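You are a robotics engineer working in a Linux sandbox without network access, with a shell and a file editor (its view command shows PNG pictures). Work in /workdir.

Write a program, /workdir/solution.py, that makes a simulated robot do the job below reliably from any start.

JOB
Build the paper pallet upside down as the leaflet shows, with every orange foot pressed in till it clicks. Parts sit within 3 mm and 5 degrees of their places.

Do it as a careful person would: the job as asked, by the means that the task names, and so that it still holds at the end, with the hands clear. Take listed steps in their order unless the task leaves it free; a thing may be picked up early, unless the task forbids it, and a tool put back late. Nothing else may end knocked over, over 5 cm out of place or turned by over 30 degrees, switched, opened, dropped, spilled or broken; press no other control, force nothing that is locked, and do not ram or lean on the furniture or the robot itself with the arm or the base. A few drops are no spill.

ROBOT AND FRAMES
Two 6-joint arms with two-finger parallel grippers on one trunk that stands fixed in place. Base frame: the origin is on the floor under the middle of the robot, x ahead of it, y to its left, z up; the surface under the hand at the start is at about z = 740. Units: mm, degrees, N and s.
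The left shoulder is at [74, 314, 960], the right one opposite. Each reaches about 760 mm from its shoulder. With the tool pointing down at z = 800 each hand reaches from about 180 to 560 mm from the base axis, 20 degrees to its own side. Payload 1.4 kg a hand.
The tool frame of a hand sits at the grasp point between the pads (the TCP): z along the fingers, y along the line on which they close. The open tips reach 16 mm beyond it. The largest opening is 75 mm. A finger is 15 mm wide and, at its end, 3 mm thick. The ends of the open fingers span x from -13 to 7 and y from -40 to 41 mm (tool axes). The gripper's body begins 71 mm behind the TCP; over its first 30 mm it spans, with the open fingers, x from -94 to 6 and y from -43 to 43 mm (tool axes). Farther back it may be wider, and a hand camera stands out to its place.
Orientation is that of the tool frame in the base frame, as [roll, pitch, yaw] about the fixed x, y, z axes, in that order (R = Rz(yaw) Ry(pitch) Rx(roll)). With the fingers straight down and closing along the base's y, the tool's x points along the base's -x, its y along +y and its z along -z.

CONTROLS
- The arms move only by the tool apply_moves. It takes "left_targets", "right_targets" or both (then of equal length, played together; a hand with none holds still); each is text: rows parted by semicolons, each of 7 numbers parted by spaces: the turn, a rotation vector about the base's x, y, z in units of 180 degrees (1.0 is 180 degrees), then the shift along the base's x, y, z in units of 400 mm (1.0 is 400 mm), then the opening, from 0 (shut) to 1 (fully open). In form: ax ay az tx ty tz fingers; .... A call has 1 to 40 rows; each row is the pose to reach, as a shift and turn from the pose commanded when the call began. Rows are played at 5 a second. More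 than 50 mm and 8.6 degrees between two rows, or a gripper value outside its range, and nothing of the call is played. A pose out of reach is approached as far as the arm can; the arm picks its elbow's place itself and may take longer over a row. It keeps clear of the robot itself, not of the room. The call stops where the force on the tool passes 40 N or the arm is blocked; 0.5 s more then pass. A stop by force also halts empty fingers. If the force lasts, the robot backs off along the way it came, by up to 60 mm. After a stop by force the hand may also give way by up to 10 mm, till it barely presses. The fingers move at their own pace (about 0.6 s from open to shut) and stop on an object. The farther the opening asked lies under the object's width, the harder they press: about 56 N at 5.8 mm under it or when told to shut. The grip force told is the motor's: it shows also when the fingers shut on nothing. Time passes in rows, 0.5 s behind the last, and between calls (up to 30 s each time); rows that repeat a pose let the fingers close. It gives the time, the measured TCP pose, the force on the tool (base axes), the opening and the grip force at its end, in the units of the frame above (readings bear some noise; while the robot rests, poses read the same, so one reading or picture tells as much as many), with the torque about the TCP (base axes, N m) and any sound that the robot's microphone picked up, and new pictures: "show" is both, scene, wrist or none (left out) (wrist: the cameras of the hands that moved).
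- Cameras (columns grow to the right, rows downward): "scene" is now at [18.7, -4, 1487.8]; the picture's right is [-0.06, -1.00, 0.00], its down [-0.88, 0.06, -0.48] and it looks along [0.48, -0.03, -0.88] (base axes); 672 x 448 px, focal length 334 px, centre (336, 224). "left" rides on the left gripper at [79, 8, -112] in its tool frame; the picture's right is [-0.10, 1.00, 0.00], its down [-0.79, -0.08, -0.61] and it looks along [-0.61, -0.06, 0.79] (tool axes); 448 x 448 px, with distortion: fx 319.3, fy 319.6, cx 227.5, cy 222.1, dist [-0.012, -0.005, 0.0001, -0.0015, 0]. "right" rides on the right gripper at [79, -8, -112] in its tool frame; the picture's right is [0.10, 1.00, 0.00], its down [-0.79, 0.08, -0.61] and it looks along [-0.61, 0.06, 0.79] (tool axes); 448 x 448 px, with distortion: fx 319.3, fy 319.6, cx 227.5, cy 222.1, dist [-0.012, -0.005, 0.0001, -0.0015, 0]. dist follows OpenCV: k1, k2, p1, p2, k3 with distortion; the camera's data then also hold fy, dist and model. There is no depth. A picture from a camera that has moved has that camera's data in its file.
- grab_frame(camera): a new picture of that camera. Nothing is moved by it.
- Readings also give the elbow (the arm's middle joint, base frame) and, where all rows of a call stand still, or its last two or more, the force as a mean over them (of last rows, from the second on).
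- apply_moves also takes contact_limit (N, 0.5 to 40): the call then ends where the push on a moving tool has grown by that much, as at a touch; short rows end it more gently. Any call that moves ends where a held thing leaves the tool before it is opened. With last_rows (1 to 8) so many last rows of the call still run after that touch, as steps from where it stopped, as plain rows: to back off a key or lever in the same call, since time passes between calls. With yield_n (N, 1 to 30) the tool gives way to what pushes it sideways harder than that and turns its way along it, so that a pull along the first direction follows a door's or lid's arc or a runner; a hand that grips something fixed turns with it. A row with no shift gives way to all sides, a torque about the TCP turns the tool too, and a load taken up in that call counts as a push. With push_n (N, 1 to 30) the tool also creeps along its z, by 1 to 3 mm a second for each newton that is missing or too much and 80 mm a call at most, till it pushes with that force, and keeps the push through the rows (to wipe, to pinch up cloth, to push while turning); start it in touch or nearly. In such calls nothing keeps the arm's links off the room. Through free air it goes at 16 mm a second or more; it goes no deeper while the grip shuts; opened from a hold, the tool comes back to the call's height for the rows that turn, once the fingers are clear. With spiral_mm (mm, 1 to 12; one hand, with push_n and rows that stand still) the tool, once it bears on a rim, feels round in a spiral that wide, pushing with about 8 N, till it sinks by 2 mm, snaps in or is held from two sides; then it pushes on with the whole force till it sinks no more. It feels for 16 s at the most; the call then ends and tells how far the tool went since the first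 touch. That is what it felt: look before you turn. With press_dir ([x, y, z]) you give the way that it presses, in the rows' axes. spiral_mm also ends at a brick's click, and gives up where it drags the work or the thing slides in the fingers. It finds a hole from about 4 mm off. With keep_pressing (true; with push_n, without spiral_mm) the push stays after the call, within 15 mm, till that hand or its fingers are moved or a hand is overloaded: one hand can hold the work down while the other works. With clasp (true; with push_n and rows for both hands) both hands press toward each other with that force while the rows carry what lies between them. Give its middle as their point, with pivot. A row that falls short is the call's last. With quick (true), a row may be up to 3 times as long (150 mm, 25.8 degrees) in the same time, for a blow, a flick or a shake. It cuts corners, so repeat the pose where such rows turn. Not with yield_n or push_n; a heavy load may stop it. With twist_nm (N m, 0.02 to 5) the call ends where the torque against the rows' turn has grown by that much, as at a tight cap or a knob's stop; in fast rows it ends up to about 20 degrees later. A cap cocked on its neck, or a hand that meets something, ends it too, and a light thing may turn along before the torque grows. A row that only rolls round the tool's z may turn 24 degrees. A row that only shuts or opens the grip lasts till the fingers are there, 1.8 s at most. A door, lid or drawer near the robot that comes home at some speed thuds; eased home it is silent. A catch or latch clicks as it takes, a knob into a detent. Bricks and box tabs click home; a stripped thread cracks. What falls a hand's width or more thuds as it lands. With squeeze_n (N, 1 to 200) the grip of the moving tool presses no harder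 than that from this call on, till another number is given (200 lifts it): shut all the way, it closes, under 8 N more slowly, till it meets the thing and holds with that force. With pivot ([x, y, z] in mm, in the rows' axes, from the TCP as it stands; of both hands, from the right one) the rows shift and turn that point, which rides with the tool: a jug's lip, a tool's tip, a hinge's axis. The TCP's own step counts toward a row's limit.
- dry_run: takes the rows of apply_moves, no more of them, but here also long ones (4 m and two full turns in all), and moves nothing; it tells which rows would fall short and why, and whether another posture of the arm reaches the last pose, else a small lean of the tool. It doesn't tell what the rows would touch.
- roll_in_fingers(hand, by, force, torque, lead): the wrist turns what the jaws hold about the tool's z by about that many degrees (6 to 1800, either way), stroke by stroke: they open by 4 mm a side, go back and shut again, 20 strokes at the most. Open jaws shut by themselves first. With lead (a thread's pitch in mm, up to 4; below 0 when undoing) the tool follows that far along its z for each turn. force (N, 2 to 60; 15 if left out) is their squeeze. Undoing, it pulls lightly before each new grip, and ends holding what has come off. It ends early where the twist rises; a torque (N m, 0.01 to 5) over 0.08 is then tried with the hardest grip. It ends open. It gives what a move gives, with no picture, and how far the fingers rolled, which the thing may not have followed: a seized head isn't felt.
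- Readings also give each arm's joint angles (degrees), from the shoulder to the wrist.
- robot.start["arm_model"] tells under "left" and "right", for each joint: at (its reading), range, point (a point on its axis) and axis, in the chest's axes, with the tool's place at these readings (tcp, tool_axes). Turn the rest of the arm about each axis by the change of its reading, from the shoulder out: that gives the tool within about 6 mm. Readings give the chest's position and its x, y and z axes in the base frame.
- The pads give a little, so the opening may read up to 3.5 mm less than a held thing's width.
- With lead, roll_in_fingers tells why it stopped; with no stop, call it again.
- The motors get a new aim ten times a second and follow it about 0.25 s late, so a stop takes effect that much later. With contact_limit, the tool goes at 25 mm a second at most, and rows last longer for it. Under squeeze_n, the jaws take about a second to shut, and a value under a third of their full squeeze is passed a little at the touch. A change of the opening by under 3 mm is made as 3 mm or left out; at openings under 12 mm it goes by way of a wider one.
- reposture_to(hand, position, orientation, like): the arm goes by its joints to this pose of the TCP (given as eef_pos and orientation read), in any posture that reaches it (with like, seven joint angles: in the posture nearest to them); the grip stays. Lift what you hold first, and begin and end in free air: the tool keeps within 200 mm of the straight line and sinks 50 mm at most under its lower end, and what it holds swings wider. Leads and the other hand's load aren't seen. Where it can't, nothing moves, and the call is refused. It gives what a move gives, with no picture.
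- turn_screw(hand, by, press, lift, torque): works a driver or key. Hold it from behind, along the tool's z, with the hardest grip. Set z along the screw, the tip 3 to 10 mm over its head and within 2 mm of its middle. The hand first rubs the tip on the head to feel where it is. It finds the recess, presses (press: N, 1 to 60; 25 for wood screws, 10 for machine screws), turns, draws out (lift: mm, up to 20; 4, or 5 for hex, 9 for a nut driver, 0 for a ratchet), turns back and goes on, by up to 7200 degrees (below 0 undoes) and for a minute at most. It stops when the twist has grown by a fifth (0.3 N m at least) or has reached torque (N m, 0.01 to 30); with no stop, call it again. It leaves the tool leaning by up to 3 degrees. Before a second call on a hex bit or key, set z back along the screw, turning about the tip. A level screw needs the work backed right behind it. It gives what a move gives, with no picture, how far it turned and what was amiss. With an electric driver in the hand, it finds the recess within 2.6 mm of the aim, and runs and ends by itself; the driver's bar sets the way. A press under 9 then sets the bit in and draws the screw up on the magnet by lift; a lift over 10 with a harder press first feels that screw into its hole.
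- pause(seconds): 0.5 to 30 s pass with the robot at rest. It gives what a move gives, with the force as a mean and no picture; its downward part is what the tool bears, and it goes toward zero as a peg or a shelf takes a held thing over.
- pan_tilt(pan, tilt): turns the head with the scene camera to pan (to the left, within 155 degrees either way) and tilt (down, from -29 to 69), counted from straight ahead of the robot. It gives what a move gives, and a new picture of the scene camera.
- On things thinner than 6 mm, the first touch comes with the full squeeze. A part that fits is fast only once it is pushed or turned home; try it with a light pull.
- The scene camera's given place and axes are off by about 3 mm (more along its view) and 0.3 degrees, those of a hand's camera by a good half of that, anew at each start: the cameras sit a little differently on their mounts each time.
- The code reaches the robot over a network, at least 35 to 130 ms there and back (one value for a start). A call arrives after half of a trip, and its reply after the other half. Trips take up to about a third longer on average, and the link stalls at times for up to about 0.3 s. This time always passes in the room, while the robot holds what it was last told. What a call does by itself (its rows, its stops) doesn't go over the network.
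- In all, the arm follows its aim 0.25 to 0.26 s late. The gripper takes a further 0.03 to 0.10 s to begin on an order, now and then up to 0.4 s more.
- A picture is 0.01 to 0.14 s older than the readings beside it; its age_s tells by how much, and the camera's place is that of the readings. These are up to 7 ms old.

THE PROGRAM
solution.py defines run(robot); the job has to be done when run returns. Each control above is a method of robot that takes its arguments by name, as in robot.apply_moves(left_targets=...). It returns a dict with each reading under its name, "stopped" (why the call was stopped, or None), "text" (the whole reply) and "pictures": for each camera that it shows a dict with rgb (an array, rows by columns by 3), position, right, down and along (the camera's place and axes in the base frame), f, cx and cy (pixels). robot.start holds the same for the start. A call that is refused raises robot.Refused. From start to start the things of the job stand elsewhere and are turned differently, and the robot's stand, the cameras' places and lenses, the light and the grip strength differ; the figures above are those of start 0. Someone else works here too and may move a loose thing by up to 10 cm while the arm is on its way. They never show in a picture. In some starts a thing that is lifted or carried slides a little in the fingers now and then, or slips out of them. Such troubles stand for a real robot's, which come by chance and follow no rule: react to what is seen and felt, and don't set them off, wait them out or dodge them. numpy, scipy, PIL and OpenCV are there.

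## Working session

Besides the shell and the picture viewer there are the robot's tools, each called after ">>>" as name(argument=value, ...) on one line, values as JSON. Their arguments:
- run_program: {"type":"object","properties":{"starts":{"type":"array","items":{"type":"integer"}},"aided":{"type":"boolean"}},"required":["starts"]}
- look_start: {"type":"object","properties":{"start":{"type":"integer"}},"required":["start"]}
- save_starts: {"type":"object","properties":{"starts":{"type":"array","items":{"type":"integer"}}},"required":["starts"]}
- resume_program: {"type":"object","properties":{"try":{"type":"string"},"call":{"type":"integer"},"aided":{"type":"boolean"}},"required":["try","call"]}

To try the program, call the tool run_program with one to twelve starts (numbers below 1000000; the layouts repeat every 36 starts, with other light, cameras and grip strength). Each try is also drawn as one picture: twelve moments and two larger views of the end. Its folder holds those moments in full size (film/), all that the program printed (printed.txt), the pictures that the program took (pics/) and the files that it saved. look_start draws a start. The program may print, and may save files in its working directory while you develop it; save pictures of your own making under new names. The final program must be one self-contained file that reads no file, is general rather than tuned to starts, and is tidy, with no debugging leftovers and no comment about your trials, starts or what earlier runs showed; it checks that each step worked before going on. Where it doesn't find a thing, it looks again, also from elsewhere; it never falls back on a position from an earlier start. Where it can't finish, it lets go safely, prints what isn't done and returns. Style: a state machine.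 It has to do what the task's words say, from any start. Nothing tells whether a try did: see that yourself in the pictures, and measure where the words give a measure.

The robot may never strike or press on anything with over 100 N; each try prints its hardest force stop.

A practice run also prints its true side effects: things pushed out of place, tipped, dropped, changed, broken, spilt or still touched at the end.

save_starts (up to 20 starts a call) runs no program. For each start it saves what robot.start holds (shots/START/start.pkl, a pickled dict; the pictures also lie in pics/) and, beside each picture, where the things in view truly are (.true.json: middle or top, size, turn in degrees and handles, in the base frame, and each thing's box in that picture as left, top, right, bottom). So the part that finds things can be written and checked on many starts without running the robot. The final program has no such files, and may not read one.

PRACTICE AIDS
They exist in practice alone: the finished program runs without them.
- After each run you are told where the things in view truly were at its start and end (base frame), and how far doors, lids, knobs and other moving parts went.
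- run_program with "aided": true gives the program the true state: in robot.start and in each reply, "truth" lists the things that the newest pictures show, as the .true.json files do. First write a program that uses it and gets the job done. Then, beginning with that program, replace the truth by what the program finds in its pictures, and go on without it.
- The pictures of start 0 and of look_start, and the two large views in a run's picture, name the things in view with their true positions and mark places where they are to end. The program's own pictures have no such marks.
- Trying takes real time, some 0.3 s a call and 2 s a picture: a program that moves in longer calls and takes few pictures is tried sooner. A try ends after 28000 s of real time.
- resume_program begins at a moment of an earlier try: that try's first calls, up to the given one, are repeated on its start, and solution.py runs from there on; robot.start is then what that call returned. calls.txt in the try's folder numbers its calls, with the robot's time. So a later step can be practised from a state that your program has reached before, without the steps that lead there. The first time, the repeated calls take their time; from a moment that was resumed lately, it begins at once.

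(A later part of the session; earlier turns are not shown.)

```bash
cd /workdir; cat src/d_view.py src/f_survey.py; cat dev/build.py
```

```text
# ---------------------------------------------------------------- pictures

CLIPPING = (230, 244)
SUNLIT = np.log([210, 232])  # From this red on, the top of a foot may be bleached by glare.


def paint(plane, pixels, value):
    """Fills the convex hull of these pixels."""
    cv2.fillConvexPoly(plane, cv2.convexHull(np.round(pixels * 8).astype(np.int32)), value, shift=3)


class View:
    """A picture with its camera's lens and pose, and its colours made independent of brightness."""

    def __init__(self, picture):
        axes = np.array([picture["right"], picture["down"], picture["along"]], float).T
        self.camera = pose(picture["position"], Rotation.from_matrix(axes).as_matrix())
        self.focus = float(picture["f"])
        self.lens = np.array([[self.focus, 0, picture["cx"]], [0, picture.get("fy", self.focus), picture["cy"]], [0, 0, 1]])
        self.bend = np.array(picture.get("dist", np.zeros(5)), float)
        raw = cv2.GaussianBlur(np.asarray(picture["rgb"], np.float32), (0, 0), 0.6)
        self.rgb, self.burnt = self._balanced(self._unclipped(raw)), raw[..., 1] > CLIPPING[0]
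        self.free = np.zeros(self.rgb.shape[:2], np.uint8)
        self.free[2:-2, 2:-2] = 1
        log = np.log(self.rgb + 6)
        self.warmth = log[..., 0] - log[..., 2]
        self.redness = log[..., 0] - log[..., 1]
        self.light = log[..., 1]
        self.sunlit = ramp(log[..., 0], *SUNLIT) * ramp(self.warmth, 0.1, 0.25)

    @staticmethod
    def _unclipped(rgb):
        """Guesses the red and the green of sunlit card and plastic, where they are too bright for the camera."""
        red, green, blue = rgb.transpose(2, 0, 1)
        clipped = ramp(red, *CLIPPING) * ramp(red - blue, -5, 1)
        green = green + clipped * ramp(green, *CLIPPING) * np.maximum(1.4 * blue - green, 0)
        redness = np.interp(np.log((green + 6) / (blue + 6)), [0, 0.35, 0.6, 0.8], [0, 0.19, 0.4, 0.7])
        red = red + clipped * np.maximum(green * np.exp(redness) - red, 0)
        return np.dstack([red, green, blue]).astype(np.float32)

    @staticmethod
    def _balanced(rgb):
        """Takes out the colour cast, as far as the blue table shows it."""
        red, green, blue = np.log(rgb[::3, ::3].reshape(-1, 3).T + 6)
        table = (red - blue < min(np.percentile(red - blue, 3) + 0.3, -0.1)) & (red - green < -0.03) & (green > 3.3)
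        if table.sum() < 600:
            return rgb
        warmer = np.clip(-0.37 - np.percentile((red - blue)[table], 25), -0.12, 0.45)
        redder = np.clip(-0.19 - np.percentile((red - green)[table], 25), -0.06, 0.3)
        return rgb * np.exp([redder, 0, redder - warmer]).astype(np.float32)

    @property
    def eye(self):
        return self.camera[:3, 3]

    def pixels(self, points):
        local = (points - self.eye) @ self.camera[:3, :3]
        depth = np.maximum(local[..., 2], 1)
        x, y = np.clip(local[..., 0] / depth, -2, 2), np.clip(local[..., 1] / depth, -2, 2)
        k1, k2, p1, p2, k3 = self.bend
        r = x * x + y * y
        scale = 1 + r * (k1 + r * (k2 + r * k3))
        bent = np.stack([x * scale + 2 * p1 * x * y + p2 * (r + 2 * x * x),
                         y * scale + 2 * p2 * x * y + p1 * (r + 2 * y * y)], axis=-1)
        return bent * np.diag(self.lens)[:2] + self.lens[:2, 2]

    def rays(self, pixels):
        flat = cv2.undistortPoints(np.asarray(pixels, float).reshape(-1, 1, 2), self.lens, self.bend)[:, 0]
        return unit(np.c_[flat, np.ones(len(flat))]) @ self.camera[:3, :3].T

    def on_level(self, pixels, height):
        rays = self.rays(pixels)
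        return self.eye + rays * ((height - self.eye[2]) / np.minimum(rays[:, 2], -0.05))[:, None]

    @staticmethod
    def sample(plane, pixels, mode=cv2.INTER_LINEAR):
        grid = np.ascontiguousarray(pixels if pixels.ndim == 3 else pixels[None], np.float32)
        values = cv2.remap(plane, grid, None, mode)
        return values if pixels.ndim == 3 else values[0]

    def sees(self, pixels):
        return self.sample(self.free, pixels, cv2.INTER_NEAREST) > 0

    def shape_of(self, hulls):
        """The mask of the pixels that these convex hulls cover."""
        mask = np.zeros_like(self.free)
        for hull in hulls:
            paint(mask, self.pixels(hull), 1)
        return mask

    def covered_by(self, part):
        """The mask of the pixels that a part covers; one can see through a runner's holes."""
        mask = self.shape_of(part.hulls())
        for x in (-HOLE_OUT, HOLE_OUT) if part.kind == "runner" else ():
            top, bottom = (self.shape_of([carry(part.at, circle(np.array([x, 0, z]), RUNNER_HOLE, 24, 0)[:, :3])])
                           for z in (RUNNER_HALF[2], RUNNER_BORE_DEPTH - RUNNER_HALF[2]))
            mask[(top & bottom) > 0] = 0
        return mask

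    def edge_offsets(self, points, normals, kinds, reach):
        """Seeks each edge across its run. Gives which were found, and how far outward they lie, in pixels."""
        at = self.pixels(points)
        out = unit(self.pixels(points + 0.1 * normals) - at)
        steps = np.arange(-reach - 2.5, reach + 2.6, 0.5)
        line = at[:, None] + out[:, None] * steps[:, None]
        beside = np.c_[-out[:, 1], out[:, 0]][:, None]
        profile = sum(self.sample(self.rgb, line + k * beside) for k in (-1, 0, 1)) / 3
        free = self.sees(line)
        inner = (profile[:, :-10] + profile[:, 1:-9] + profile[:, 2:-8] + profile[:, 3:-7]) / 4
        outer = (profile[:, 7:-3] + profile[:, 8:-2] + profile[:, 9:-1] + profile[:, 10:]) / 4
        score = edge_scores(np.log(inner + 6), np.log(outer + 6), kinds) * (free[:, :-10] & free[:, 10:])
        best = (score * (1 - 0.4 * (steps[5:-5] / reach) ** 2)).argmax(axis=1)
        each = np.arange(len(points))
        slope = ((profile[:, :-2] - profile[:, 2:]) * (inner - outer)[each, best][:, None]).sum(axis=2)
        near = best[:, None] + 4 + np.arange(-3, 4)
        weight = np.maximum(slope[each[:, None], near], 0) ** 2 + 1e-9
        contrast = np.log((inner[each, best].sum(axis=1) + 18) / (outer[each, best].sum(axis=1) + 18))
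        offset = (weight * steps[1:-1][near]).sum(axis=1) / weight.sum(axis=1) - BLEED[kinds] - 0.25 * contrast
        found = self.rays(at + out * offset[:, None])
        return score[each, best] > 0.12, self.focus * (found * normals).sum(axis=1)


def ramp(value, low, high):
    return np.clip((value - low) / (high - low), 0, 1)


def edge_scores(inner, outer, kinds):
    """How well the step between two log colours suits each kind of edge."""
    step = inner - outer
    warmer, redder, brighter = step[..., 0] - step[..., 2], step[..., 0] - step[..., 1], step[..., 1]
    warmth, redness = inner[..., 0] - inner[..., 2], inner[..., 0] - inner[..., 1]
    card = ramp(warmth, 0.1, 0.3) * ramp(redness, 0.62, 0.5)
    orange, pink = ramp(redness, 0.35, 0.5) * 1.5 * redder, 1.5 * redness - 0.5 * warmth
    glare = np.maximum(3.75 * redder - 1.25 * warmer, 0.5 * brighter) * ramp(pink, -0.02, 0.06) * ramp(warmth, 0.1, 0.25)
    sunlit = (np.abs(brighter) + redder) * ramp(inner[..., 0], *SUNLIT) * ramp(inner[..., 1], 5.7, 5.58) * card
    choices = {
        WARM: card * (0.8 * warmer + 0.3 * step[..., 0]),
        BRIGHT: card * brighter,
        DISC: card * warmer,
        ORANGE: orange,
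        GLOSS: np.max([orange, glare, sunlit], axis=0),
        PALE: card * (0.8 * brighter + 0.25 * step[..., 0]),
        TUBE: card * np.maximum(warmer, 0.6 * np.abs(brighter) + np.maximum(redder, -2.2 * redder)),
        BORE: card * brighter * ramp(warmth - warmer, 0.0, 0.15),
    }
    return np.choose(kinds[:, None], [choices[kind] for kind in EDGE_KINDS])


class Freedom:
    """A way in which parts may lie off their assumed poses: twists about a centre, scaled to one sigma."""

    def __init__(self, parts, centre, twists):
        self.parts, self.centre, self.twists = parts, np.array(centre, float), np.array(twists, float).reshape(-1, 6).T

    @classmethod
    def level(cls, parts, shift, turn, lift=0.0, tilt=0.0):
        spread = np.diag([shift, shift, lift, tilt, tilt, turn])
        return cls(parts, parts[0].place, spread[np.diag(spread) > 0])

    def motion(self, amounts):
        return nudged(pose(self.centre), self.twists @ amounts) @ pose(-self.centre)

    def velocities(self, points):
        turns = np.radians(self.twists[3:].T)
        return self.twists[:3].T + np.cross(turns, (points - self.centre)[:, None])


class Fit:
    """Fits the edges of parts to a picture. A freedom whose parts are None belongs to the camera."""

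    EDGE_NOISE = 0.8

    def __init__(self, view, parts, freedoms, screens=()):
        self.view, self.parts, self.freedoms, self.screens = view, parts, freedoms, list(screens)
        self.first_camera = view.camera.copy()
        self.first_poses = [part.at.copy() for part in parts]
        ends = np.cumsum([0] + [f.twists.shape[1] for f in freedoms])
        self.spans = [slice(a, b) for a, b in zip(ends, ends[1:])]
        self.amounts = np.zeros(ends[-1])
        self.doubt = np.eye(ends[-1])
        self.shown, self.matched, self.hits = np.zeros(len(parts)), np.zeros(len(parts)), 0

    def apply(self, amounts):
        self.amounts = amounts
        self.view.camera = self.first_camera
        for part, at in zip(self.parts, self.first_poses):
            part.at = at
        for freedom, span in list(zip(self.freedoms, self.spans))[::-1]:
            motion = freedom.motion(amounts[span])
            if freedom.parts is None:
                self.view.camera = motion @ self.view.camera
            for part in freedom.parts or ():
                part.at = motion @ part.at

    def undo(self):
        self.apply(np.zeros(len(self.amounts)))

    def visible_edges(self):
        """Edge points in sight with their normals, kinds, parts' numbers and velocities per freedom."""
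        eye, found = self.view.eye, []
        for number, part in enumerate(self.parts):
            points, _, normals, kinds = part.edges(eye)
            keep = self.view.sees(self.view.pixels(points)) if len(points) else np.zeros(0, bool)
            if not keep.any():
                continue
            points, normals, kinds = points[keep], normals[keep], kinds[keep]
            keep = np.ones(len(points), bool)
            for other in self.parts + self.screens:
                if other is not part:
                    alike = other.kind == part.kind and part.kind != "runner"
                    keep &= ~other.hides(eye, points, -0.5 if other.kind == "deck" else 1.5, np.inf if alike else -2.5)
            speeds = np.zeros((len(points), len(self.amounts), 3))
            for freedom, span in zip(self.freedoms, self.spans):
                if freedom.parts is None:
                    speeds[:, span] = -freedom.velocities(points)
                elif part in freedom.parts:
                    speeds[:, span] = freedom.velocities(points)
            found.append([a[keep] for a in (points, normals, kinds, np.full(len(points), number), speeds)])
        if sum(len(f[0]) for f in found) < 6:
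            return None
        return [np.concatenate(column) for column in zip(*found)]

    def search(self, blur=3.0, rounds=6):
        """Finds the rough match from far off, by the colours on either side of the edges."""
        view, random = self.view, np.random.default_rng(0)
        planes = np.dstack([ramp(view.warmth, 0.15, 0.45) * ramp(view.redness, 0.62, 0.5), ramp(view.redness, 0.45, 0.6),
                            0.7 * view.light]).astype(np.float32)
        weights = {WARM: (1, 0, 0.2), BRIGHT: (0.3, 0, 0.8), DISC: (1, 0, 0), ORANGE: (0, 1, 0),
                   GLOSS: (0, 1, 0.3), PALE: (0.5, 0, 0.8), TUBE: (1, 0, 0), BORE: (0, 0, 0.8)}
        weights = np.array([weights[kind] for kind in EDGE_KINDS], np.float32)
        best = self.amounts[None] + random.normal(size=(900, len(self.amounts)))
        best[0] = self.amounts
        for round_ in range(rounds):
            edges = self.visible_edges()
            if edges is None:
                return self
            points, normals, kinds, _, speeds = edges
            width = max(1.0, blur * 0.8 ** round_)
            soft = cv2.GaussianBlur(planes, (0, 0), width * 0.7)
            out = unit(view.pixels(points + 0.1 * normals) - view.pixels(points)) * (width + 0.5)
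            at = view.pixels(points + np.tensordot(best - self.amounts, speeds, (1, 1)))
            step = ((view.sample(soft, at - out) - view.sample(soft, at + out)) * weights[kinds]).sum(axis=2)
            score = (np.clip(step, -0.3, 0.7) * (view.sees(at - out) & view.sees(at + out))).sum(axis=1)
            best = best[np.argsort(0.25 * (best ** 2).sum(axis=1) - score)[:16]]
            self.apply(best[0])
            picks = random.integers(0, 16, (3, 250))
            best = np.vstack([best, best[picks[0]] + 0.6 * (best[picks[1]] - best[picks[2]])
                              + random.normal(size=(250, len(self.amounts))) * 0.25 * 0.6 ** round_])
        return self

    def refine(self, reaches=(6, 4, 3, 2, 2)):
        """Robust least squares on the edges found within these numbers of pixels."""
        prior = np.eye(len(self.amounts))
        for reach in reaches:
            edges = self.visible_edges()
            if edges is None:
                self.shown[:], self.matched[:], self.hits, self.doubt = 0, 0, 0, prior
                break
            points, normals, kinds, owners, speeds = edges
            found, offsets = self.view.edge_offsets(points, normals, kinds, reach)
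            scale = self.view.focus / np.linalg.norm(points - self.view.eye, axis=1)
            slopes = (speeds * normals[:, None]).sum(axis=2) * scale[:, None]
            step = np.zeros(len(self.amounts))
            for width in (reach, reach * 0.6, reach * 0.4, max(reach * 0.3, 1.0)):
                weight = found / (1 + ((offsets - slopes @ step) / width) ** 2) ** 2 / self.EDGE_NOISE ** 2
                self.doubt = np.linalg.inv(slopes.T @ (slopes * weight[:, None]) + prior)
                step = self.doubt @ (slopes.T @ (weight * offsets) - self.amounts)
            self.apply(self.amounts + step)
            good = found & (np.abs(offsets - slopes @ step) < 1.0)
            inner, outer = (self.view.pixels(points + side * normals / scale[:, None]) for side in (-2, 3))
            faint = ((kinds == TUBE) & (self.view.sample(self.view.warmth, outer) > 0.15)
                     | (kinds == GLOSS) & (self.view.sample(self.view.sunlit, inner) > 0.5))
            telling = np.where(faint, 0.3, 1)
            self.shown = np.bincount(owners, telling, len(self.parts))
            self.matched, self.hits = np.bincount(owners, telling * good, len(self.parts)), good.sum()
            self.debug = (points, normals, kinds, owners, found, offsets - slopes @ step)  #DEV
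        return self

    def share(self, part):
        """The share of the part's visible edges that were matched."""
        number = self.parts.index(part)
        return self.matched[number] / max(self.shown[number], 8)

    def count(self, part):
        return self.matched[self.parts.index(part)]

    def contradicts(self, part):
        """Whether much of the part should be in sight, and isn't there."""
        return self.shown[self.parts.index(part)] >= 25 and self.share(part) < 0.35

    def covariance(self, freedom):
        span = self.spans[self.freedoms.index(freedom)]
        return freedom.twists @ self.doubt[span, span] @ freedom.twists.T


def best_fit(view, part, freedoms, screens):
    """Fits one part with ever wider freedoms till it matches, searching for the last; gives the share matched."""
    start, best, hits = part.at, (0.0, part.at), 0
    for freedom in freedoms:
        part.at = start
        fit = Fit(view, [part], [freedom], screens)
        share = (fit.search() if freedom is freedoms[-1] else fit).refine((5, 4, 3, 2, 2)).share(part)
        say("      fit", round(share, 2), fit.shown, twist_between(start, part.at))  #DEV
        if share > max(best[0] + 0.07, 0.6 if freedom is freedoms[-1] else 0.45) and fit.hits > 1.13 * hits:
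            best, hits = (share, part.at), fit.hits
            note("part", view, fit)  #DEV
        if best[0] > 0.8:
            break
    part.at = best[1]
    return best[0]


# ------------------------------------------------------------------ survey

COUNTS = {"deck": 1, "foot": 6, "runner": 3, "core": 6}
TABLE_HALF = np.array([360, 650, 0])
TAKEN = -0.15  # The evidence of a pixel that a known thing covers.
LEAFLET_LEAN, LEAFLET_WIDTH, LEAFLET_HEIGHT = 23.0, 420.0, 297.0


def resting_poses(kind, place):
    """The ways in which a part can rest on a level surface at this place, each with how unusual it is."""
    poses = []
    for tilt, height in RESTS[kind]:
        if kind in ("deck", "runner"):
            headings = range(0, 180, 3)
        else:
            headings = range(0, 180 if kind == "core" else 360, 12) if 0 < tilt < 180 else [0]
        odd = {90: 0.1, 180: 0.05}.get(tilt, 0.0)
        poses += [(pose(place + height * UP, rot_z(turn) @ rot_y(tilt)), odd) for turn in headings]
    return poses


def level_grid(middle, half, pitch):
    steps = np.arange(-round(half / pitch), round(half / pitch) + 1) * pitch
    x, y = np.meshgrid(steps, steps)
    return middle + np.dstack([x, y, 0 * x])


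def widened(mask, pixels):
    return cv2.dilate(mask, cv2.getStructuringElement(cv2.MORPH_ELLIPSE, (2 * pixels + 1,) * 2))


def table_outline(view):
    """The corners of the table top, where its rectangle covers the most blue; or None."""
    blue, best = ramp(-view.warmth, 0.03, 0.22) * view.free, (0.3, None)
    for yaw in range(-12, 13):
        grid = level_grid(np.zeros(3), 1000, 10)[:, 40:161] @ rot_z(yaw).T + [600, 0, TABLE]
        cover = cv2.blur(view.sample(blue, view.pixels(grid)), (TABLE_HALF[0] // 5 + 1, TABLE_HALF[1] // 5 + 1),
                         borderType=cv2.BORDER_CONSTANT)
        _, most, _, spot = cv2.minMaxLoc(cover)
        if most > best[0]:
            best = (most, grid[spot[::-1]] + TABLE_HALF * np.array([[1, 1, 0], [1, -1, 0], [-1, -1, 0], [-1, 1, 0]]) @ rot_z(yaw).T)
    return best[1]


def depth_inside(outline, points):
    """How far the points lie inside a convex outline."""
    inward = unit(np.cross(UP, np.roll(outline, 1, axis=0) - outline))
    inward *= np.sign(((outline.mean(axis=0) - outline) * inward).sum(axis=1))[:, None]
    return (points @ inward.T - (outline * inward).sum(axis=1)).min(axis=1)


def shows_floor(view, floor):
    """Whether the grey floor of a hole in the deck is in sight."""
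    return view.sample(view.warmth, view.pixels(floor + 5 * unit((floor - view.eye) * [1, 1, 0]))[None])[0] < 0.35


class Survey:
    """Finds the parts in one picture: outlines are matched with the colours, then fitted to the edges."""

    def __init__(self, view, outline):
        self.view = view
        self.card = ramp(view.warmth, -0.05, 0.2)
        orange = (view.redness > 0.53).astype(np.uint8)
        self.orange = ramp(view.redness, 0.2, 0.5) * widened(orange, 2)
        self.bleached = view.sunlit * widened(orange & (view.rgb[..., 0] > 130), 12)
        rows, columns = np.indices(view.free.shape)[:, ::2, ::2]
        inside = depth_inside(outline, view.on_level(np.c_[columns.ravel(), rows.ravel()], TABLE)) > 0
        self.table = cv2.resize(inside.reshape(rows.shape).astype(np.uint8), view.free.shape[::-1]) & view.free

    def leaflet(self):
        """The leaflet, from the strip of white that stands up from the back of the table; or None."""
        view, pitch, best = self.view, 4, (0.3, None, None)
        white = ramp(view.warmth, -0.15, 0) * np.maximum(ramp(view.warmth, 0.52, 0.38), view.burnt) * self.table
        strip = np.pad(np.ones((int(LEAFLET_WIDTH / pitch), 6), np.float32), ((6, 6), (6, 0)), constant_values=-0.7)
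        for yaw in np.arange(-24, 24.1, 1.5):
            grid = level_grid(np.zeros(3), 600, pitch)[:, 150:] @ rot_z(yaw).T + [400, 0, TABLE]
            cover = cv2.matchTemplate(view.sample(white.astype(np.float32), view.pixels(grid)), strip, cv2.TM_CCORR)
            _, most, _, (column, row) = cv2.minMaxLoc(cover / (strip > 0).sum())
            if most > best[0]:
                best = (most, grid[row + len(strip) // 2, column + 6], rot_z(yaw) @ rot_y(LEAFLET_LEAN))
        _, foot, turn = best
        if foot is None:
            return None
        half = np.array([20, LEAFLET_WIDTH / 2 + 15, LEAFLET_HEIGHT / 2 + 5])
        return Part("leaflet", pose(foot + turn @ [16, 0, LEAFLET_HEIGHT / 2], turn), [(half, 0.0, False)])

    def evidence(self, kind, known):
        """Per pixel: 1 where it looks like an unknown part of this kind, -1 where it can't be one."""
        if kind == "foot":
            bare = self.view.shape_of(hull for part in known for hull in part.hulls()) == 0
            evidence = (2 * np.maximum(self.orange, 0.9 * self.bleached * bare) - 1) * self.table
        else:
            evidence = (2 * self.card * (1 - self.orange) - 1 + self.orange) * self.table
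        for part in sorted(known, key=lambda part: part.kind != "deck"):
            covered = widened(self.view.shape_of(part.hulls()), 1) > 0
            if part.kind == "deck" and kind != "foot" and covered.any():
                evidence[covered] = self._against_deck(kind, part, covered)[covered]
            elif part.kind == kind or kind != "foot":
                evidence[covered] = TAKEN
            elif part.kind == "leaflet":
                evidence[covered] = np.minimum(evidence[covered], 0.05)
        return evidence.astype(np.float32)

    def _against_deck(self, kind, deck, covered):
        """On the deck, runners show as duller and lighter card, and cores as duller card with a dark bore."""
        view = self.view
        duller = ramp(np.median(view.redness[covered]) - view.redness, 0.02, 0.07)
        lighter = view.light - np.median(view.light[covered])
        looks = duller * (ramp(lighter, 0.0, 0.2) if kind == "runner" else ramp(-lighter, -0.25, -0.1))
        looks = np.maximum(looks, ramp(-lighter, 0.55, 0.85) * (kind == "core"))
        empty = [hole for hole in np.c_[HOLES, np.zeros(6)] if shows_floor(view, carry(deck.at, hole))]
        mouths = view.shape_of(carry(deck.at, circle(hole + RECESS_DEPTH * UP, RECESS_RADIUS + 2, 16, 0)[:, :3]) for hole in empty)
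        top = view.shape_of([deck.hulls()[0][1::2]])
        return np.where((mouths > 0) | (cv2.erode(top, np.ones((3, 3))) == 0), -0.1, 1.8 * looks - 0.8)

    def matches(self, kind, evidence, place):
        """Resting parts near this place whose outlines cover the evidence well, each with how well."""
        view, half = self.view, SOLIDS[kind][0][0]
        size = np.linalg.norm(half) + 45
        pitch, level = size / 45, place + half.min() * UP
        patch = view.sample(evidence, view.pixels(level_grid(level, size + 0.8 * np.linalg.norm(half) + 15, pitch)))
        taken, found = (np.abs(patch - TAKEN) < 0.01).astype(np.float32), []
        for at, odd in resting_poses(kind, place):
            shape = np.zeros((91, 91), np.float32)
            for hull in Part(kind, at).hulls():
                cast = view.eye + (hull - view.eye) * ((level[2] - view.eye[2]) / (hull[:, 2:] - view.eye[2]))
                paint(shape, (cast - level)[:, :2] / pitch + 45, 1)
            inner = cv2.matchTemplate(patch, shape, cv2.TM_CCORR)
            around = cv2.matchTemplate(patch, widened(shape, 2) - shape, cv2.TM_CCORR)
            _, top, _, spot = cv2.minMaxLoc(inner - 0.6 * around)
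            shift = (np.array(spot) - (len(inner) - 1) / 2) * pitch
            area = (shape * (1 - 0.6 * taken[spot[1]:spot[1] + 91, spot[0]:spot[0] + 91])).sum()
            found.append((top * (1 - odd), Part(kind, shifted(at, np.r_[shift, 0])), inner[spot[::-1]] / area - odd))
        return [match[1:] for match in sorted(found, key=lambda match: -match[0])[:6 if kind == "foot" else 3]]

    def likeliest(self, kind, evidence, place, known):
        """The part near this place that suits colours and edges best, and how well, up to 1."""
        best = (None, 0.0)
        for part, cover in self.matches(kind, evidence, place):
            if cover > 0.3:
                slack = 10 if kind in ("deck", "runner") else 4
                fit = Fit(self.view, [part], [Freedom.level([part], slack, 5)], known).refine((4, 3, 2))
                best = max(best, (part, 0.6 * fit.share(part) + 0.4 * cover), key=lambda match: match[1])
        return best

    def beneath(self, pixel, known):
        """The point of the table or the deck on which a part that is seen at this pixel rests."""
        low, high = (self.view.on_level([pixel], level + 22)[0] - 22 * UP for level in (TABLE, TABLE + 2 * DECK_HALF[2]))
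        return high if any(part.kind == "deck" and part.distance(high - 5 * UP) < 0 for part in known) else low

    def find(self, kind, known, doubted=()):
        """The likeliest part of this kind besides the known things, or None. At doubted places it has to be plain."""
        view, evidence = self.view, self.evidence(kind, known)
        blobs = cv2.morphologyEx((cv2.GaussianBlur(evidence, (0, 0), 1.2) > 0.25).astype(np.uint8), cv2.MORPH_CLOSE, np.ones((5, 5)))
        thickness, best = cv2.distanceTransform(blobs, cv2.DIST_L2, 3), (None, 0.52)
        for _ in range(12):
            _, thickest, _, seed = cv2.minMaxLoc(thickness)
            if thickest < 2 or best[1] > 0.8:
                break
            place = self.beneath(seed, known)
            part, quality = self.likeliest(kind, evidence, place, known)
            middle = self.beneath(view.pixels(part.place), known) if part else place
            if abs(middle[2] - place[2]) > 1:
                part, quality = self.likeliest(kind, evidence, middle, known)
            if part:
                quality -= 0.12 * sum(np.linalg.norm(part.place - spot) < 40 for spot in doubted)
                best = max(best, (part, quality), key=lambda match: match[1])
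            cv2.circle(thickness, seed, int(1.5 * thickest) + 4, 0, -1)
        self.last = best[1]  #DEV
        return best[0]
import glob,sys,re
src=''.join(open(f).read() for f in sorted(glob.glob('/workdir/src/*.py')))
if 'final' in sys.argv: src=''.join(l for l in src.splitlines(True) if '#DEV' not in l)
else: src+=open('/workdir/dev/harness.py').read()+''.join(open(f).read() for f in sys.argv[1:])
compile(src,'solution.py','exec'); open('/workdir/solution.py','w').write(src); print(len(src.splitlines()),'lines')
```

```bash
cd /workdir; python dev/build.py final; cp solution.py /tmp/final.py; python dev/build.py; awk 'length>120' /tmp/final.py | wc -l; awk 'length>128' /tmp/final.py | wc -l; cat > dev/lint.py <<'EOF'
import ast,re,sys,collections,builtins,symtable
src=open('/tmp/final.py').read(); tree=ast.parse(src)
words=collections.Counter(re.findall(r'[A-Za-z_]\w*',re.sub(r'""".*?"""|#.*','',src)))
loads=collections.Counter(); stores=set()
for n in ast.walk(tree):
    if isinstance(n,ast.Name):
        if isinstance(n.ctx,ast.Load): loads[n.id]+=1
    elif isinstance(n,ast.Attribute):
        if isinstance(n.ctx,ast.Load): loads[n.attr]+=1
        else: stores.add(n.attr)
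    elif isinstance(n,(ast.FunctionDef,ast.ClassDef)): stores.add(n.name)
top=set()
for n in tree.body:
    if isinstance(n,ast.Assign):
        for t in n.targets: top|={x.id for x in ast.walk(t) if isinstance(x,ast.Name)}
print('unused',sorted(x for x in stores|top if not loads[x] and not x.startswith('__')))
for f in ast.walk(tree):
    if isinstance(f,ast.FunctionDef):
        l={n.id for n in ast.walk(f) if isinstance(n,ast.Name) and isinstance(n.ctx,ast.Load)}
        s={n.id for n in ast.walk(f) if isinstance(n,ast.Name) and isinstance(n.ctx,ast.Store)}|{a.arg for a in f.args.args}
        if s-l-{'_','self'}: print('local',f.name,s-l-{'_','self'})
g={}; exec(src,g)
def walk(t):
    for s in t.get_symbols():
        if s.is_global() and s.is_referenced() and s.get_name() not in g and not hasattr(builtins,s.get_name()): print('undefined',t.get_name(),s.get_name())
    for c in t.get_children(): walk(c)
walk(symtable.symtable(src,'f','exec'))
EOF
python dev/lint.py; cat dev/smoke.py; cat dev/harness.py | head -80
```

```text
2446 lines
2560 lines
67
15
unused ['_core_edges', '_deck_edges', '_foot_edges', '_runner_edges']
local plan {'t'}
local judge {'enough'}
undefined top x
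undefined top y
undefined top side
undefined top angle
undefined top lean
undefined top short
undefined top along
undefined top grasp
undefined top width
undefined top skew
undefined top sense
undefined top yaw
undefined top roll
# replays recorded replies, whatever is asked: finds plain coding slips
import runpy,pickle,sys,os,glob,json,cv2
d=os.path.abspath(sys.argv[1]); N,C=pickle.load(open(d+'/notes.pkl','rb'))
files=sorted([f for f in glob.glob(d+'/pics/*.png') if '/000_' not in f],key=lambda f:int(f.split('/')[-1].split('_')[0]))
F=dict(zip([k for k,c in enumerate(C) if c[0] in('grab_frame','pan_tilt')],files))
class Done(BaseException): pass
class Robot:
    class Refused(Exception): pass
    start=pickle.load(open('/workdir/shots/%d/start.pkl'%(int(d.split('start')[-1])%36),'rb')); n=0
    def __getattr__(s,name):
        def call(**a):
            if s.n>=min(len(C),int(sys.argv[2])): raise Done()
            k=s.n
            while k<len(C) and (C[k][0]!=name or C[k][1].get('camera')!=a.get('camera')): k+=1
            if k>s.n+6: k=max(j for j in range(s.n) if C[j][0]==name.replace('pause','apply_moves') and C[j][1].get('camera')==a.get('camera'))
            else: s.n=k+1
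            r=dict(C[k][2]); r.setdefault('stopped',None)
            if name=='grab_frame': p=json.load(open(F[k][:-3]+'json')); p['rgb']=cv2.imread(F[k])[:,:,::-1]; r['pictures']={a['camera']:p}
            return r
        return call
os.makedirs('/tmp/smoke',exist_ok=True); os.chdir('/tmp/smoke')
try: runpy.run_path('/workdir/solution.py')['run'](Robot())
except Done: print('replayed')


import pickle as _pickle, time as _time, traceback as _tb
np.set_printoptions(precision=1, suppress=True, linewidth=200)
_LOG = open('log.txt', 'w'); _N = [0]; _NOTES = []; _TRUTH = [None]; _T0 = _time.time(); _CALLS = []; _CAM = [None]
def say(*a): print(_N[0], *a, file=_LOG, flush=True)
def logcall(name, arguments, reply):
    _N[0] += 1
    if name == 'grab_frame': _TRUTH[0] = reply.get('truth'); _CAM[0] = arguments['camera']
    extra = {k: v for k, v in reply.items() if not k.startswith(('left_', 'right_', 'chest', 'head ')) and 'allow' not in k and 'mean force' not in k
             and k not in ('text', 'time', 'pictures', 'truth', 'taken', 'stops so far') and not k.startswith('stopped in') and v}
    if extra: say('   CALL', name, {k: v for k, v in arguments.items() if 'targets' not in k}, extra)
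    _CALLS.append((name, arguments, {k: v for k, v in reply.items() if k not in ('pictures', 'text')}))
def note(tag, view, fit):
    d = getattr(fit, 'debug', None)
    _NOTES.append(dict(n=_N[0], cam=_CAM[0], tag=tag, camera=view.camera.copy(), parts=[(p.kind, p.at.copy()) for p in fit.parts], free=np.packbits(view.free),
                       px=None if d is None else view.pixels(d[0]).astype(np.float32), found=None if d is None else d[4], off=None if d is None else d[5].astype(np.float32)))
_TDECK = [None]
def _to_mine(world):
    for t in _TRUTH[0] or []:
        if t['name'] == 'pallet deck': _TDECK[0] = t
    t = _TDECK[0]
    return np.zeros(3) if t is None else np.r_[world.deck.place[:2] - t['centre'][:2], 0]
def _near(part, shift):
    ts = [t for t in _TRUTH[0] or [] if t['name'] == 'pallet ' + part.kind]
    return min(ts, key=lambda t: np.linalg.norm(part.place - shift - t['centre'])) if ts else None
def compare(hand, part):
    shift = _to_mine(hand.world); t = _near(part, shift)
    if t: say('      truth', t['centre'], 'tilt', t['tilt'], 'mine-truth', part.place - shift - t['centre'], 'my tilt %.1f' % angle_between(part.axis, UP), 'deck', _TDECK[0]['centre'][:2], _TDECK[0]['yaw'])
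def compare_world(world):
    if not _TRUTH[0]: return
    shift = _to_mine(world); bad = []
    for p in world.parts:
        t = _near(p, shift)
        if t is None or np.linalg.norm(p.place - shift - t['centre']) > 6: bad.append((p.kind, p.place.round().tolist(), t and (t['centre'], t['tilt'])))
    say('   world', _TDECK[0]['centre'], _TDECK[0]['yaw'], shift[:2], 'missing', [world.missing(k) for k in STEPS], 'bad', bad)
import sys as _sys, types as _types, os as _os
_mod = _sys.modules['sol'] = _types.ModuleType('sol'); _STATES = {}; _own = Part.__module__
for _k, _v in list(globals().items()):
    if isinstance(_v, type) and _v.__module__ == _own: _v.__module__ = 'sol'; setattr(_mod, _k, _v)
RESUME = None
def checkpoint(job, state):
    if state.__name__ not in ('plan', 'press'): return
    keep = job.link.robot, job.link.reply, job.troubles, [h.sight for h in job.hands]
    job.link.robot = job.link.reply = job.troubles = job.failed = None
    for h in job.hands: h.sight = None
    _STATES[_N[0]] = _pickle.dumps((state.__name__, job))
    job.link.robot, job.link.reply, job.troubles = keep[:3]
    for h, s in zip(job.hands, keep[3]): h.sight = s
def _patch(old, new):
    for k, v in vars(new).items(): vars(old).setdefault(k, v)
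def resumed(robot):
    name, job = _pickle.loads(_pickle.load(open('/workdir/runs/%s/states.pkl' % RESUME[0], 'rb'))[RESUME[1]])
    fresh = Job(robot); job.link.robot, job.link.reply, job.troubles = robot, robot.start, fresh.troubles
    for o, n in [(job, fresh), (job.world, fresh.world), (job.planner, fresh.planner)] + list(zip(job.hands, fresh.hands)) + list(zip(job.world.slots, pallet_slots(job.world.deck))) + [(p, Part(p.kind, p.at)) for p in job.world.things if p.kind in SOLIDS]: _patch(o, n)
    job.mishaps = 0; _TDECK[0] = dict(centre=job.world.deck.place.round().tolist(), yaw=0)
    def prepare():
        del job.prepare
        for hand in job.hands: hand.refresh(); hand.follow([hand.q], rest=1)
        return getattr(job, RESUME[2] if len(RESUME) > 2 else name)
    job.prepare = prepare; job.run()
MOST_MISHAPS = 12
_run = run
def run(robot):
    try: (resumed if RESUME else _run)(robot)
    except Exception: say(_tb.format_exc()); print(_tb.format_exc()[-600:])
    finally:
        _pickle.dump(_STATES, open('states.pkl', 'wb')); _pickle.dump((_NOTES, _CALLS), open('notes.pkl', 'wb')); print('calls', _N[0], 'robot s', [c[2]['time'] for c in _CALLS if 'time' in c[2]][-1], 'real s', round(_time.time() - _T0), 'cpu', round(_time.process_time()))
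```

```bash
cd /workdir; cat > dev/wrap.py <<'EOF'
# wraps lines over 120 inside brackets, with visual indentation; keeps the syntax tree
import ast,glob,io,tokenize
LIM=120
def best_break(lines,row):
    src=''.join(lines); stack=[]; cands=[]; prev=None
    for t in tokenize.generate_tokens(io.StringIO(src).readline):
        if t.start[0]>row+1: break
        if t.start[0]==row+1 and stack and prev and prev.start[0]==row+1 and t.type not in (tokenize.NL,tokenize.NEWLINE,tokenize.COMMENT):
            pen=None
            if t.string=='for': pen=0
            elif t.string in ('if','else'): pen=4
            elif t.string in ('and','or'): pen=3
            elif prev.string==',': pen=6
            elif t.string in '+-|&' and t.string and lines[row][t.end[1]]==' ': pen=12
            if pen is not None:
                ind=stack[-1]; rest=ind+len(lines[row][t.start[1]:].rstrip())
                if t.start[1]-1<=LIM and rest<=LIM and t.start[1]>ind+8: cands.append((len(stack)*25+pen+0.08*(LIM-t.start[1]),t.start[1],ind))
        if t.type==tokenize.OP and t.string in '([{': stack.append(t.end[1])
        if t.type==tokenize.OP and t.string in ')]}': stack.pop()
        prev=t
    return min(cands) if cands else None
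for f in sorted(glob.glob('/workdir/src/*.py')):
    src=open(f).read(); lines=src.splitlines(True); row=0
    while row<len(lines):
        l=lines[row]
        if len(l.rstrip())>LIM and '#DEV' not in l:
            b=best_break(lines,row)
            if b and b[0]<60: lines[row:row+1]=[l[:b[1]].rstrip()+'\n',' '*b[2]+l[b[1]:]]; print('  ',lines[row].strip()[-50:],'//',lines[row+1].strip()[:50])
            else: print('LONG',f[13:-3],l.rstrip())
        row+=1
    new=''.join(lines); assert ast.dump(ast.parse(new))==ast.dump(ast.parse(src)); open(f,'w').write(new)
EOF
cp -r src src_052; python dev/wrap.py
```

```text
   , up) - np.arctan2(FOREARM_LENGTH * np.sin(elbow), // UPPER_ARM + FOREARM_LENGTH * np.cos(elbow))
LONG b_arm         """How much farther the arm may stretch at true tool poses; it sways if it is read as far straighter than it is."""
   x(np.linalg.norm(steps[:, :3], axis=1).max() / 48, // np.linalg.norm(steps[:, 3:], axis=1).max() / 8.4,
   n (*s[3:] / 180, *s[:3] / 400, self.opening / 75)) // for s in steps)
   y([forward(self.side, self.q + step)[:3, 3] - here // for step in np.eye(6) * 0.01]) / math.radians(0.01
   or first, second in ((self, other), (other, self)) // for hull in second.hulls())
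   HAMFER / 2]), RUNNER_HOLE + CHAMFER / 2, 24, PALE, // inward=True))
   [0, picture.get("fy", self.focus), picture["cy"]], // [0, 0, 1]])
   ter) * ramp(pink, -0.02, 0.06) * ramp(warmth, 0.1, // 0.25)
   rmth, 0.15, 0.45) * ramp(view.redness, 0.62, 0.5), // ramp(view.redness, 0.45, 0.6),
   , -190, 68), (25, 0, -128, 12), (55, 0, -128, 12), // (87, 8 * SIDES[side], -123, 20)]
LONG e_plan     """How slantwise the hand's camera sees the best hole of a runner that is held in this way; infinite if it sees none."""
    11) ** 2, short) for lean in (-56, -62, -66, -69) // for short in (7, 13, 19)],
   asp for grasp in PRESSES if abs(grasp.lean) < 20], // "runner": [grasp for grasp in PRESSES[2::2] if gra
   34), (-14, 34), (-30, 34)) for short in (0, 6, 11) // for skew in (0, -18, 18, -34, 34)
   ) ** 2, 14, skew) for lean in range(-153, -131, 3) // for skew in range(-24, 25, 8)],
   01 * abs(along)) for along in range(-125, 126, 25) // for lean in range(-60, 61, 15)],
   t].reshape(-1, 4, 4), hand_balls(arm.side, width), // obstacles).reshape(3, -1).min(axis=0)
   + 0.6 * lean ** 2 + 0.5 * np.abs(tools[fit, 2, 1]) // + tools[fit, 2, 1] ** 2)
   osts(arm, tools[these].reshape(-1, 4, 4), opening, // obstacles).reshape(-1, tools.shape[1])
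   urce.tools[best], target.tools[best], costs[best], // target.part.at)
   irst, rest in routes), key=lambda route: route[0], // default=(np.inf, None))
   best = (most, grid[spot[::-1]] // + TABLE_HALF * np.array([[1, 1, 0], [1, -1, 0], [-
   CESS_DEPTH * UP, RECESS_RADIUS + 2, 16, 0)[:, :3]) // for hole in empty)
   lf.view.on_level([pixel], level + 22)[0] - 22 * UP // for level in (TABLE, TABLE + 2 * DECK_HALF[2]))
   ), 1.2) > 0.25).astype(np.uint8), cv2.MORPH_CLOSE, // np.ones((5, 5)))
   2, 3] = min(carry(beneath[0].at, MARKS["runner"]), // key=lambda hole: np.linalg.norm(hole - aim[:3, 3])
   < 6 and off[:, 2].max() < {"core": 4, "runner": 3, // "foot": 8}[self.kind]
LONG g_pallet         pixels = view.pixels(np.vstack([np.r_[self.aim[:2, 3], top[2, 3]], carry(top, [(x, 18, 0) for x in (-70, 0, 70)])]))
LONG g_pallet         return "hole" if light[0] < np.median(light[1:]) - 1.05 else "foot" if redness[0] > 0.45 or sunlit[0] > 0.5 else None
   oot", deck, pose((x, y, FOOT_SEAT)), [runners[x]]) // for x, y in HOLES]
   [:2]) < 28 and part.place[2] > slot.at[2, 3] - 8), // None)
   es = [other for other in self.slots if other.ready // and np.allclose(other.on_deck[:2, 3], slot.on_deck
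   sing(slot.kind) and self.seek_in_slot(survey.view, // slot)
   grasp.lean < 15 else 0.04 * max(grasp.lean + 6, 0) // for _, grasp in stand.options]
   , height) for tilt, height in RESTS[part.kind][:2] // for sense in ((1, -1) if tilt else (1,))]
   rn)) @ rest for spot, _ in spots for rest in rests // for turn in range(0, 360, 20)])
LONG h_planner         costs += ((np.linalg.norm(out, axis=1) - 400) / 130) ** 2 + 0.4 * (1 + (unit(out) * goals[:, :2, 2]).sum(axis=1))
LONG h_planner                        [apex @ pose(turn=rot_z(sense * angle)) @ inverse(apex) @ part.at for angle in np.degrees(lengths / ROLLING_RADIUS)])
   e + home - np.array(poses)[:clear, :3, 3])[:, :2], // axis=1)
   ehind - depth / 30) for behind in (32, 40, 48, 56) // for depth in (3, 10, 17)])
    - depth * UP, turn) for behind, depth, _ in hooks // for turn in turns])
   th = np.array([nudged(tips[option], share * twist) // for share in np.linspace(0, 1, 13)]) @ pose(-FINGE
    0 if upright else (first_touch(path, balls, part) // - part.place) @ part.axis * (part.axis @ unit(home
   (part, arm, STROKE, tools[option], path[-1], cost, // shifted(part.at, 0.6 * stroke * way))
   e("foot") if world.deck.distance(foot.place) < 130 // and foot not in self.fetched
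   t = [deck] + [thing for thing in self.world.things // if thing.kind == "leaflet"], pallet_slots(deck), 0
   (hole, arm.side) for grasp in HOOKS[board.kind]])) // for arm in self.arms]
LONG h_planner         """If a slot is hardly within reach, the short pull at the deck that helps most, or what clears its way; else None."""
   MOST_DECK_SHIFT or abs(change[5]) > MOST_DECK_TURN // or 0.3 * len(met) > enough
   art in world.loose() if pull and part.failures < 2 // and Part("deck", pull.goal).gap_to(part) < 3]
   35), (500, 580, 25), (420, 300, 5), (270, 560, 0), // (250, 250, -10)]
LONG i_hand     Each step tells how far along the way the end is, how high its lowest edge, the share of the lean, and the push in N.
LONG i_hand     "runner": Entry(-RUNNER_HALF[2], 8, 1.2, [(1.2, 0, 1, 0), (1.2, 0, 1, 0.7), (-1, -1, 1, 1), (0, -4, -0.25, 1.5), (0, -4, 0, 2.5)]),
   spreads = ([1.5, 2, 1.5, 0.7, 1.5, 0.7], // [10 if part.kind == "runner" else 6, 2, 6] + ([0.7
   t for part in world.parts if part is not self.held // and np.linalg.norm(part.place - tool[:3, 3]) < 300
LONG i_hand         """Through the held runner's hole, one edge of a core's rim may pass for the other: tries a rim's width either way."""
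   ence(part.kind, others), world.ground(part.place), // others)
   finite(reach_costs(self, tool[None], self.opening, // self.obstacles)[0]):
   nspace(rise[-1], over, 24)) + sink, JOINT_LOW + 2, // JOINT_HIGH - 2)
LONG i_hand             ways.append(((gaps - wanted).min(), np.vstack([path[1:len(rise) + 3], path[[-len(sink) - 1]], path[-len(sink) - 1:]])))
   oal, 0.35)]), hand_balls(self.side, self.opening), // self.obstacles).min()
   .world.seated() if lying and roof.kind == "runner" // and roof.place[2] > part.place[2] + 15]
   0] + roof.place * UP).min() > 2 for roof in roofs) // for by in shifts]
   ntry.pose(level, way, along, height, lean) @ grip, // miss[:3] * [1, 1, 0] * (along == steps[0][0]))
LONG j_job         return self.set_aside if self.transfer and self.transfer.arm.held and self.failed != self.set_aside else self.survey
   kind and slot.part is not None for slot in slots)] // if count]
```

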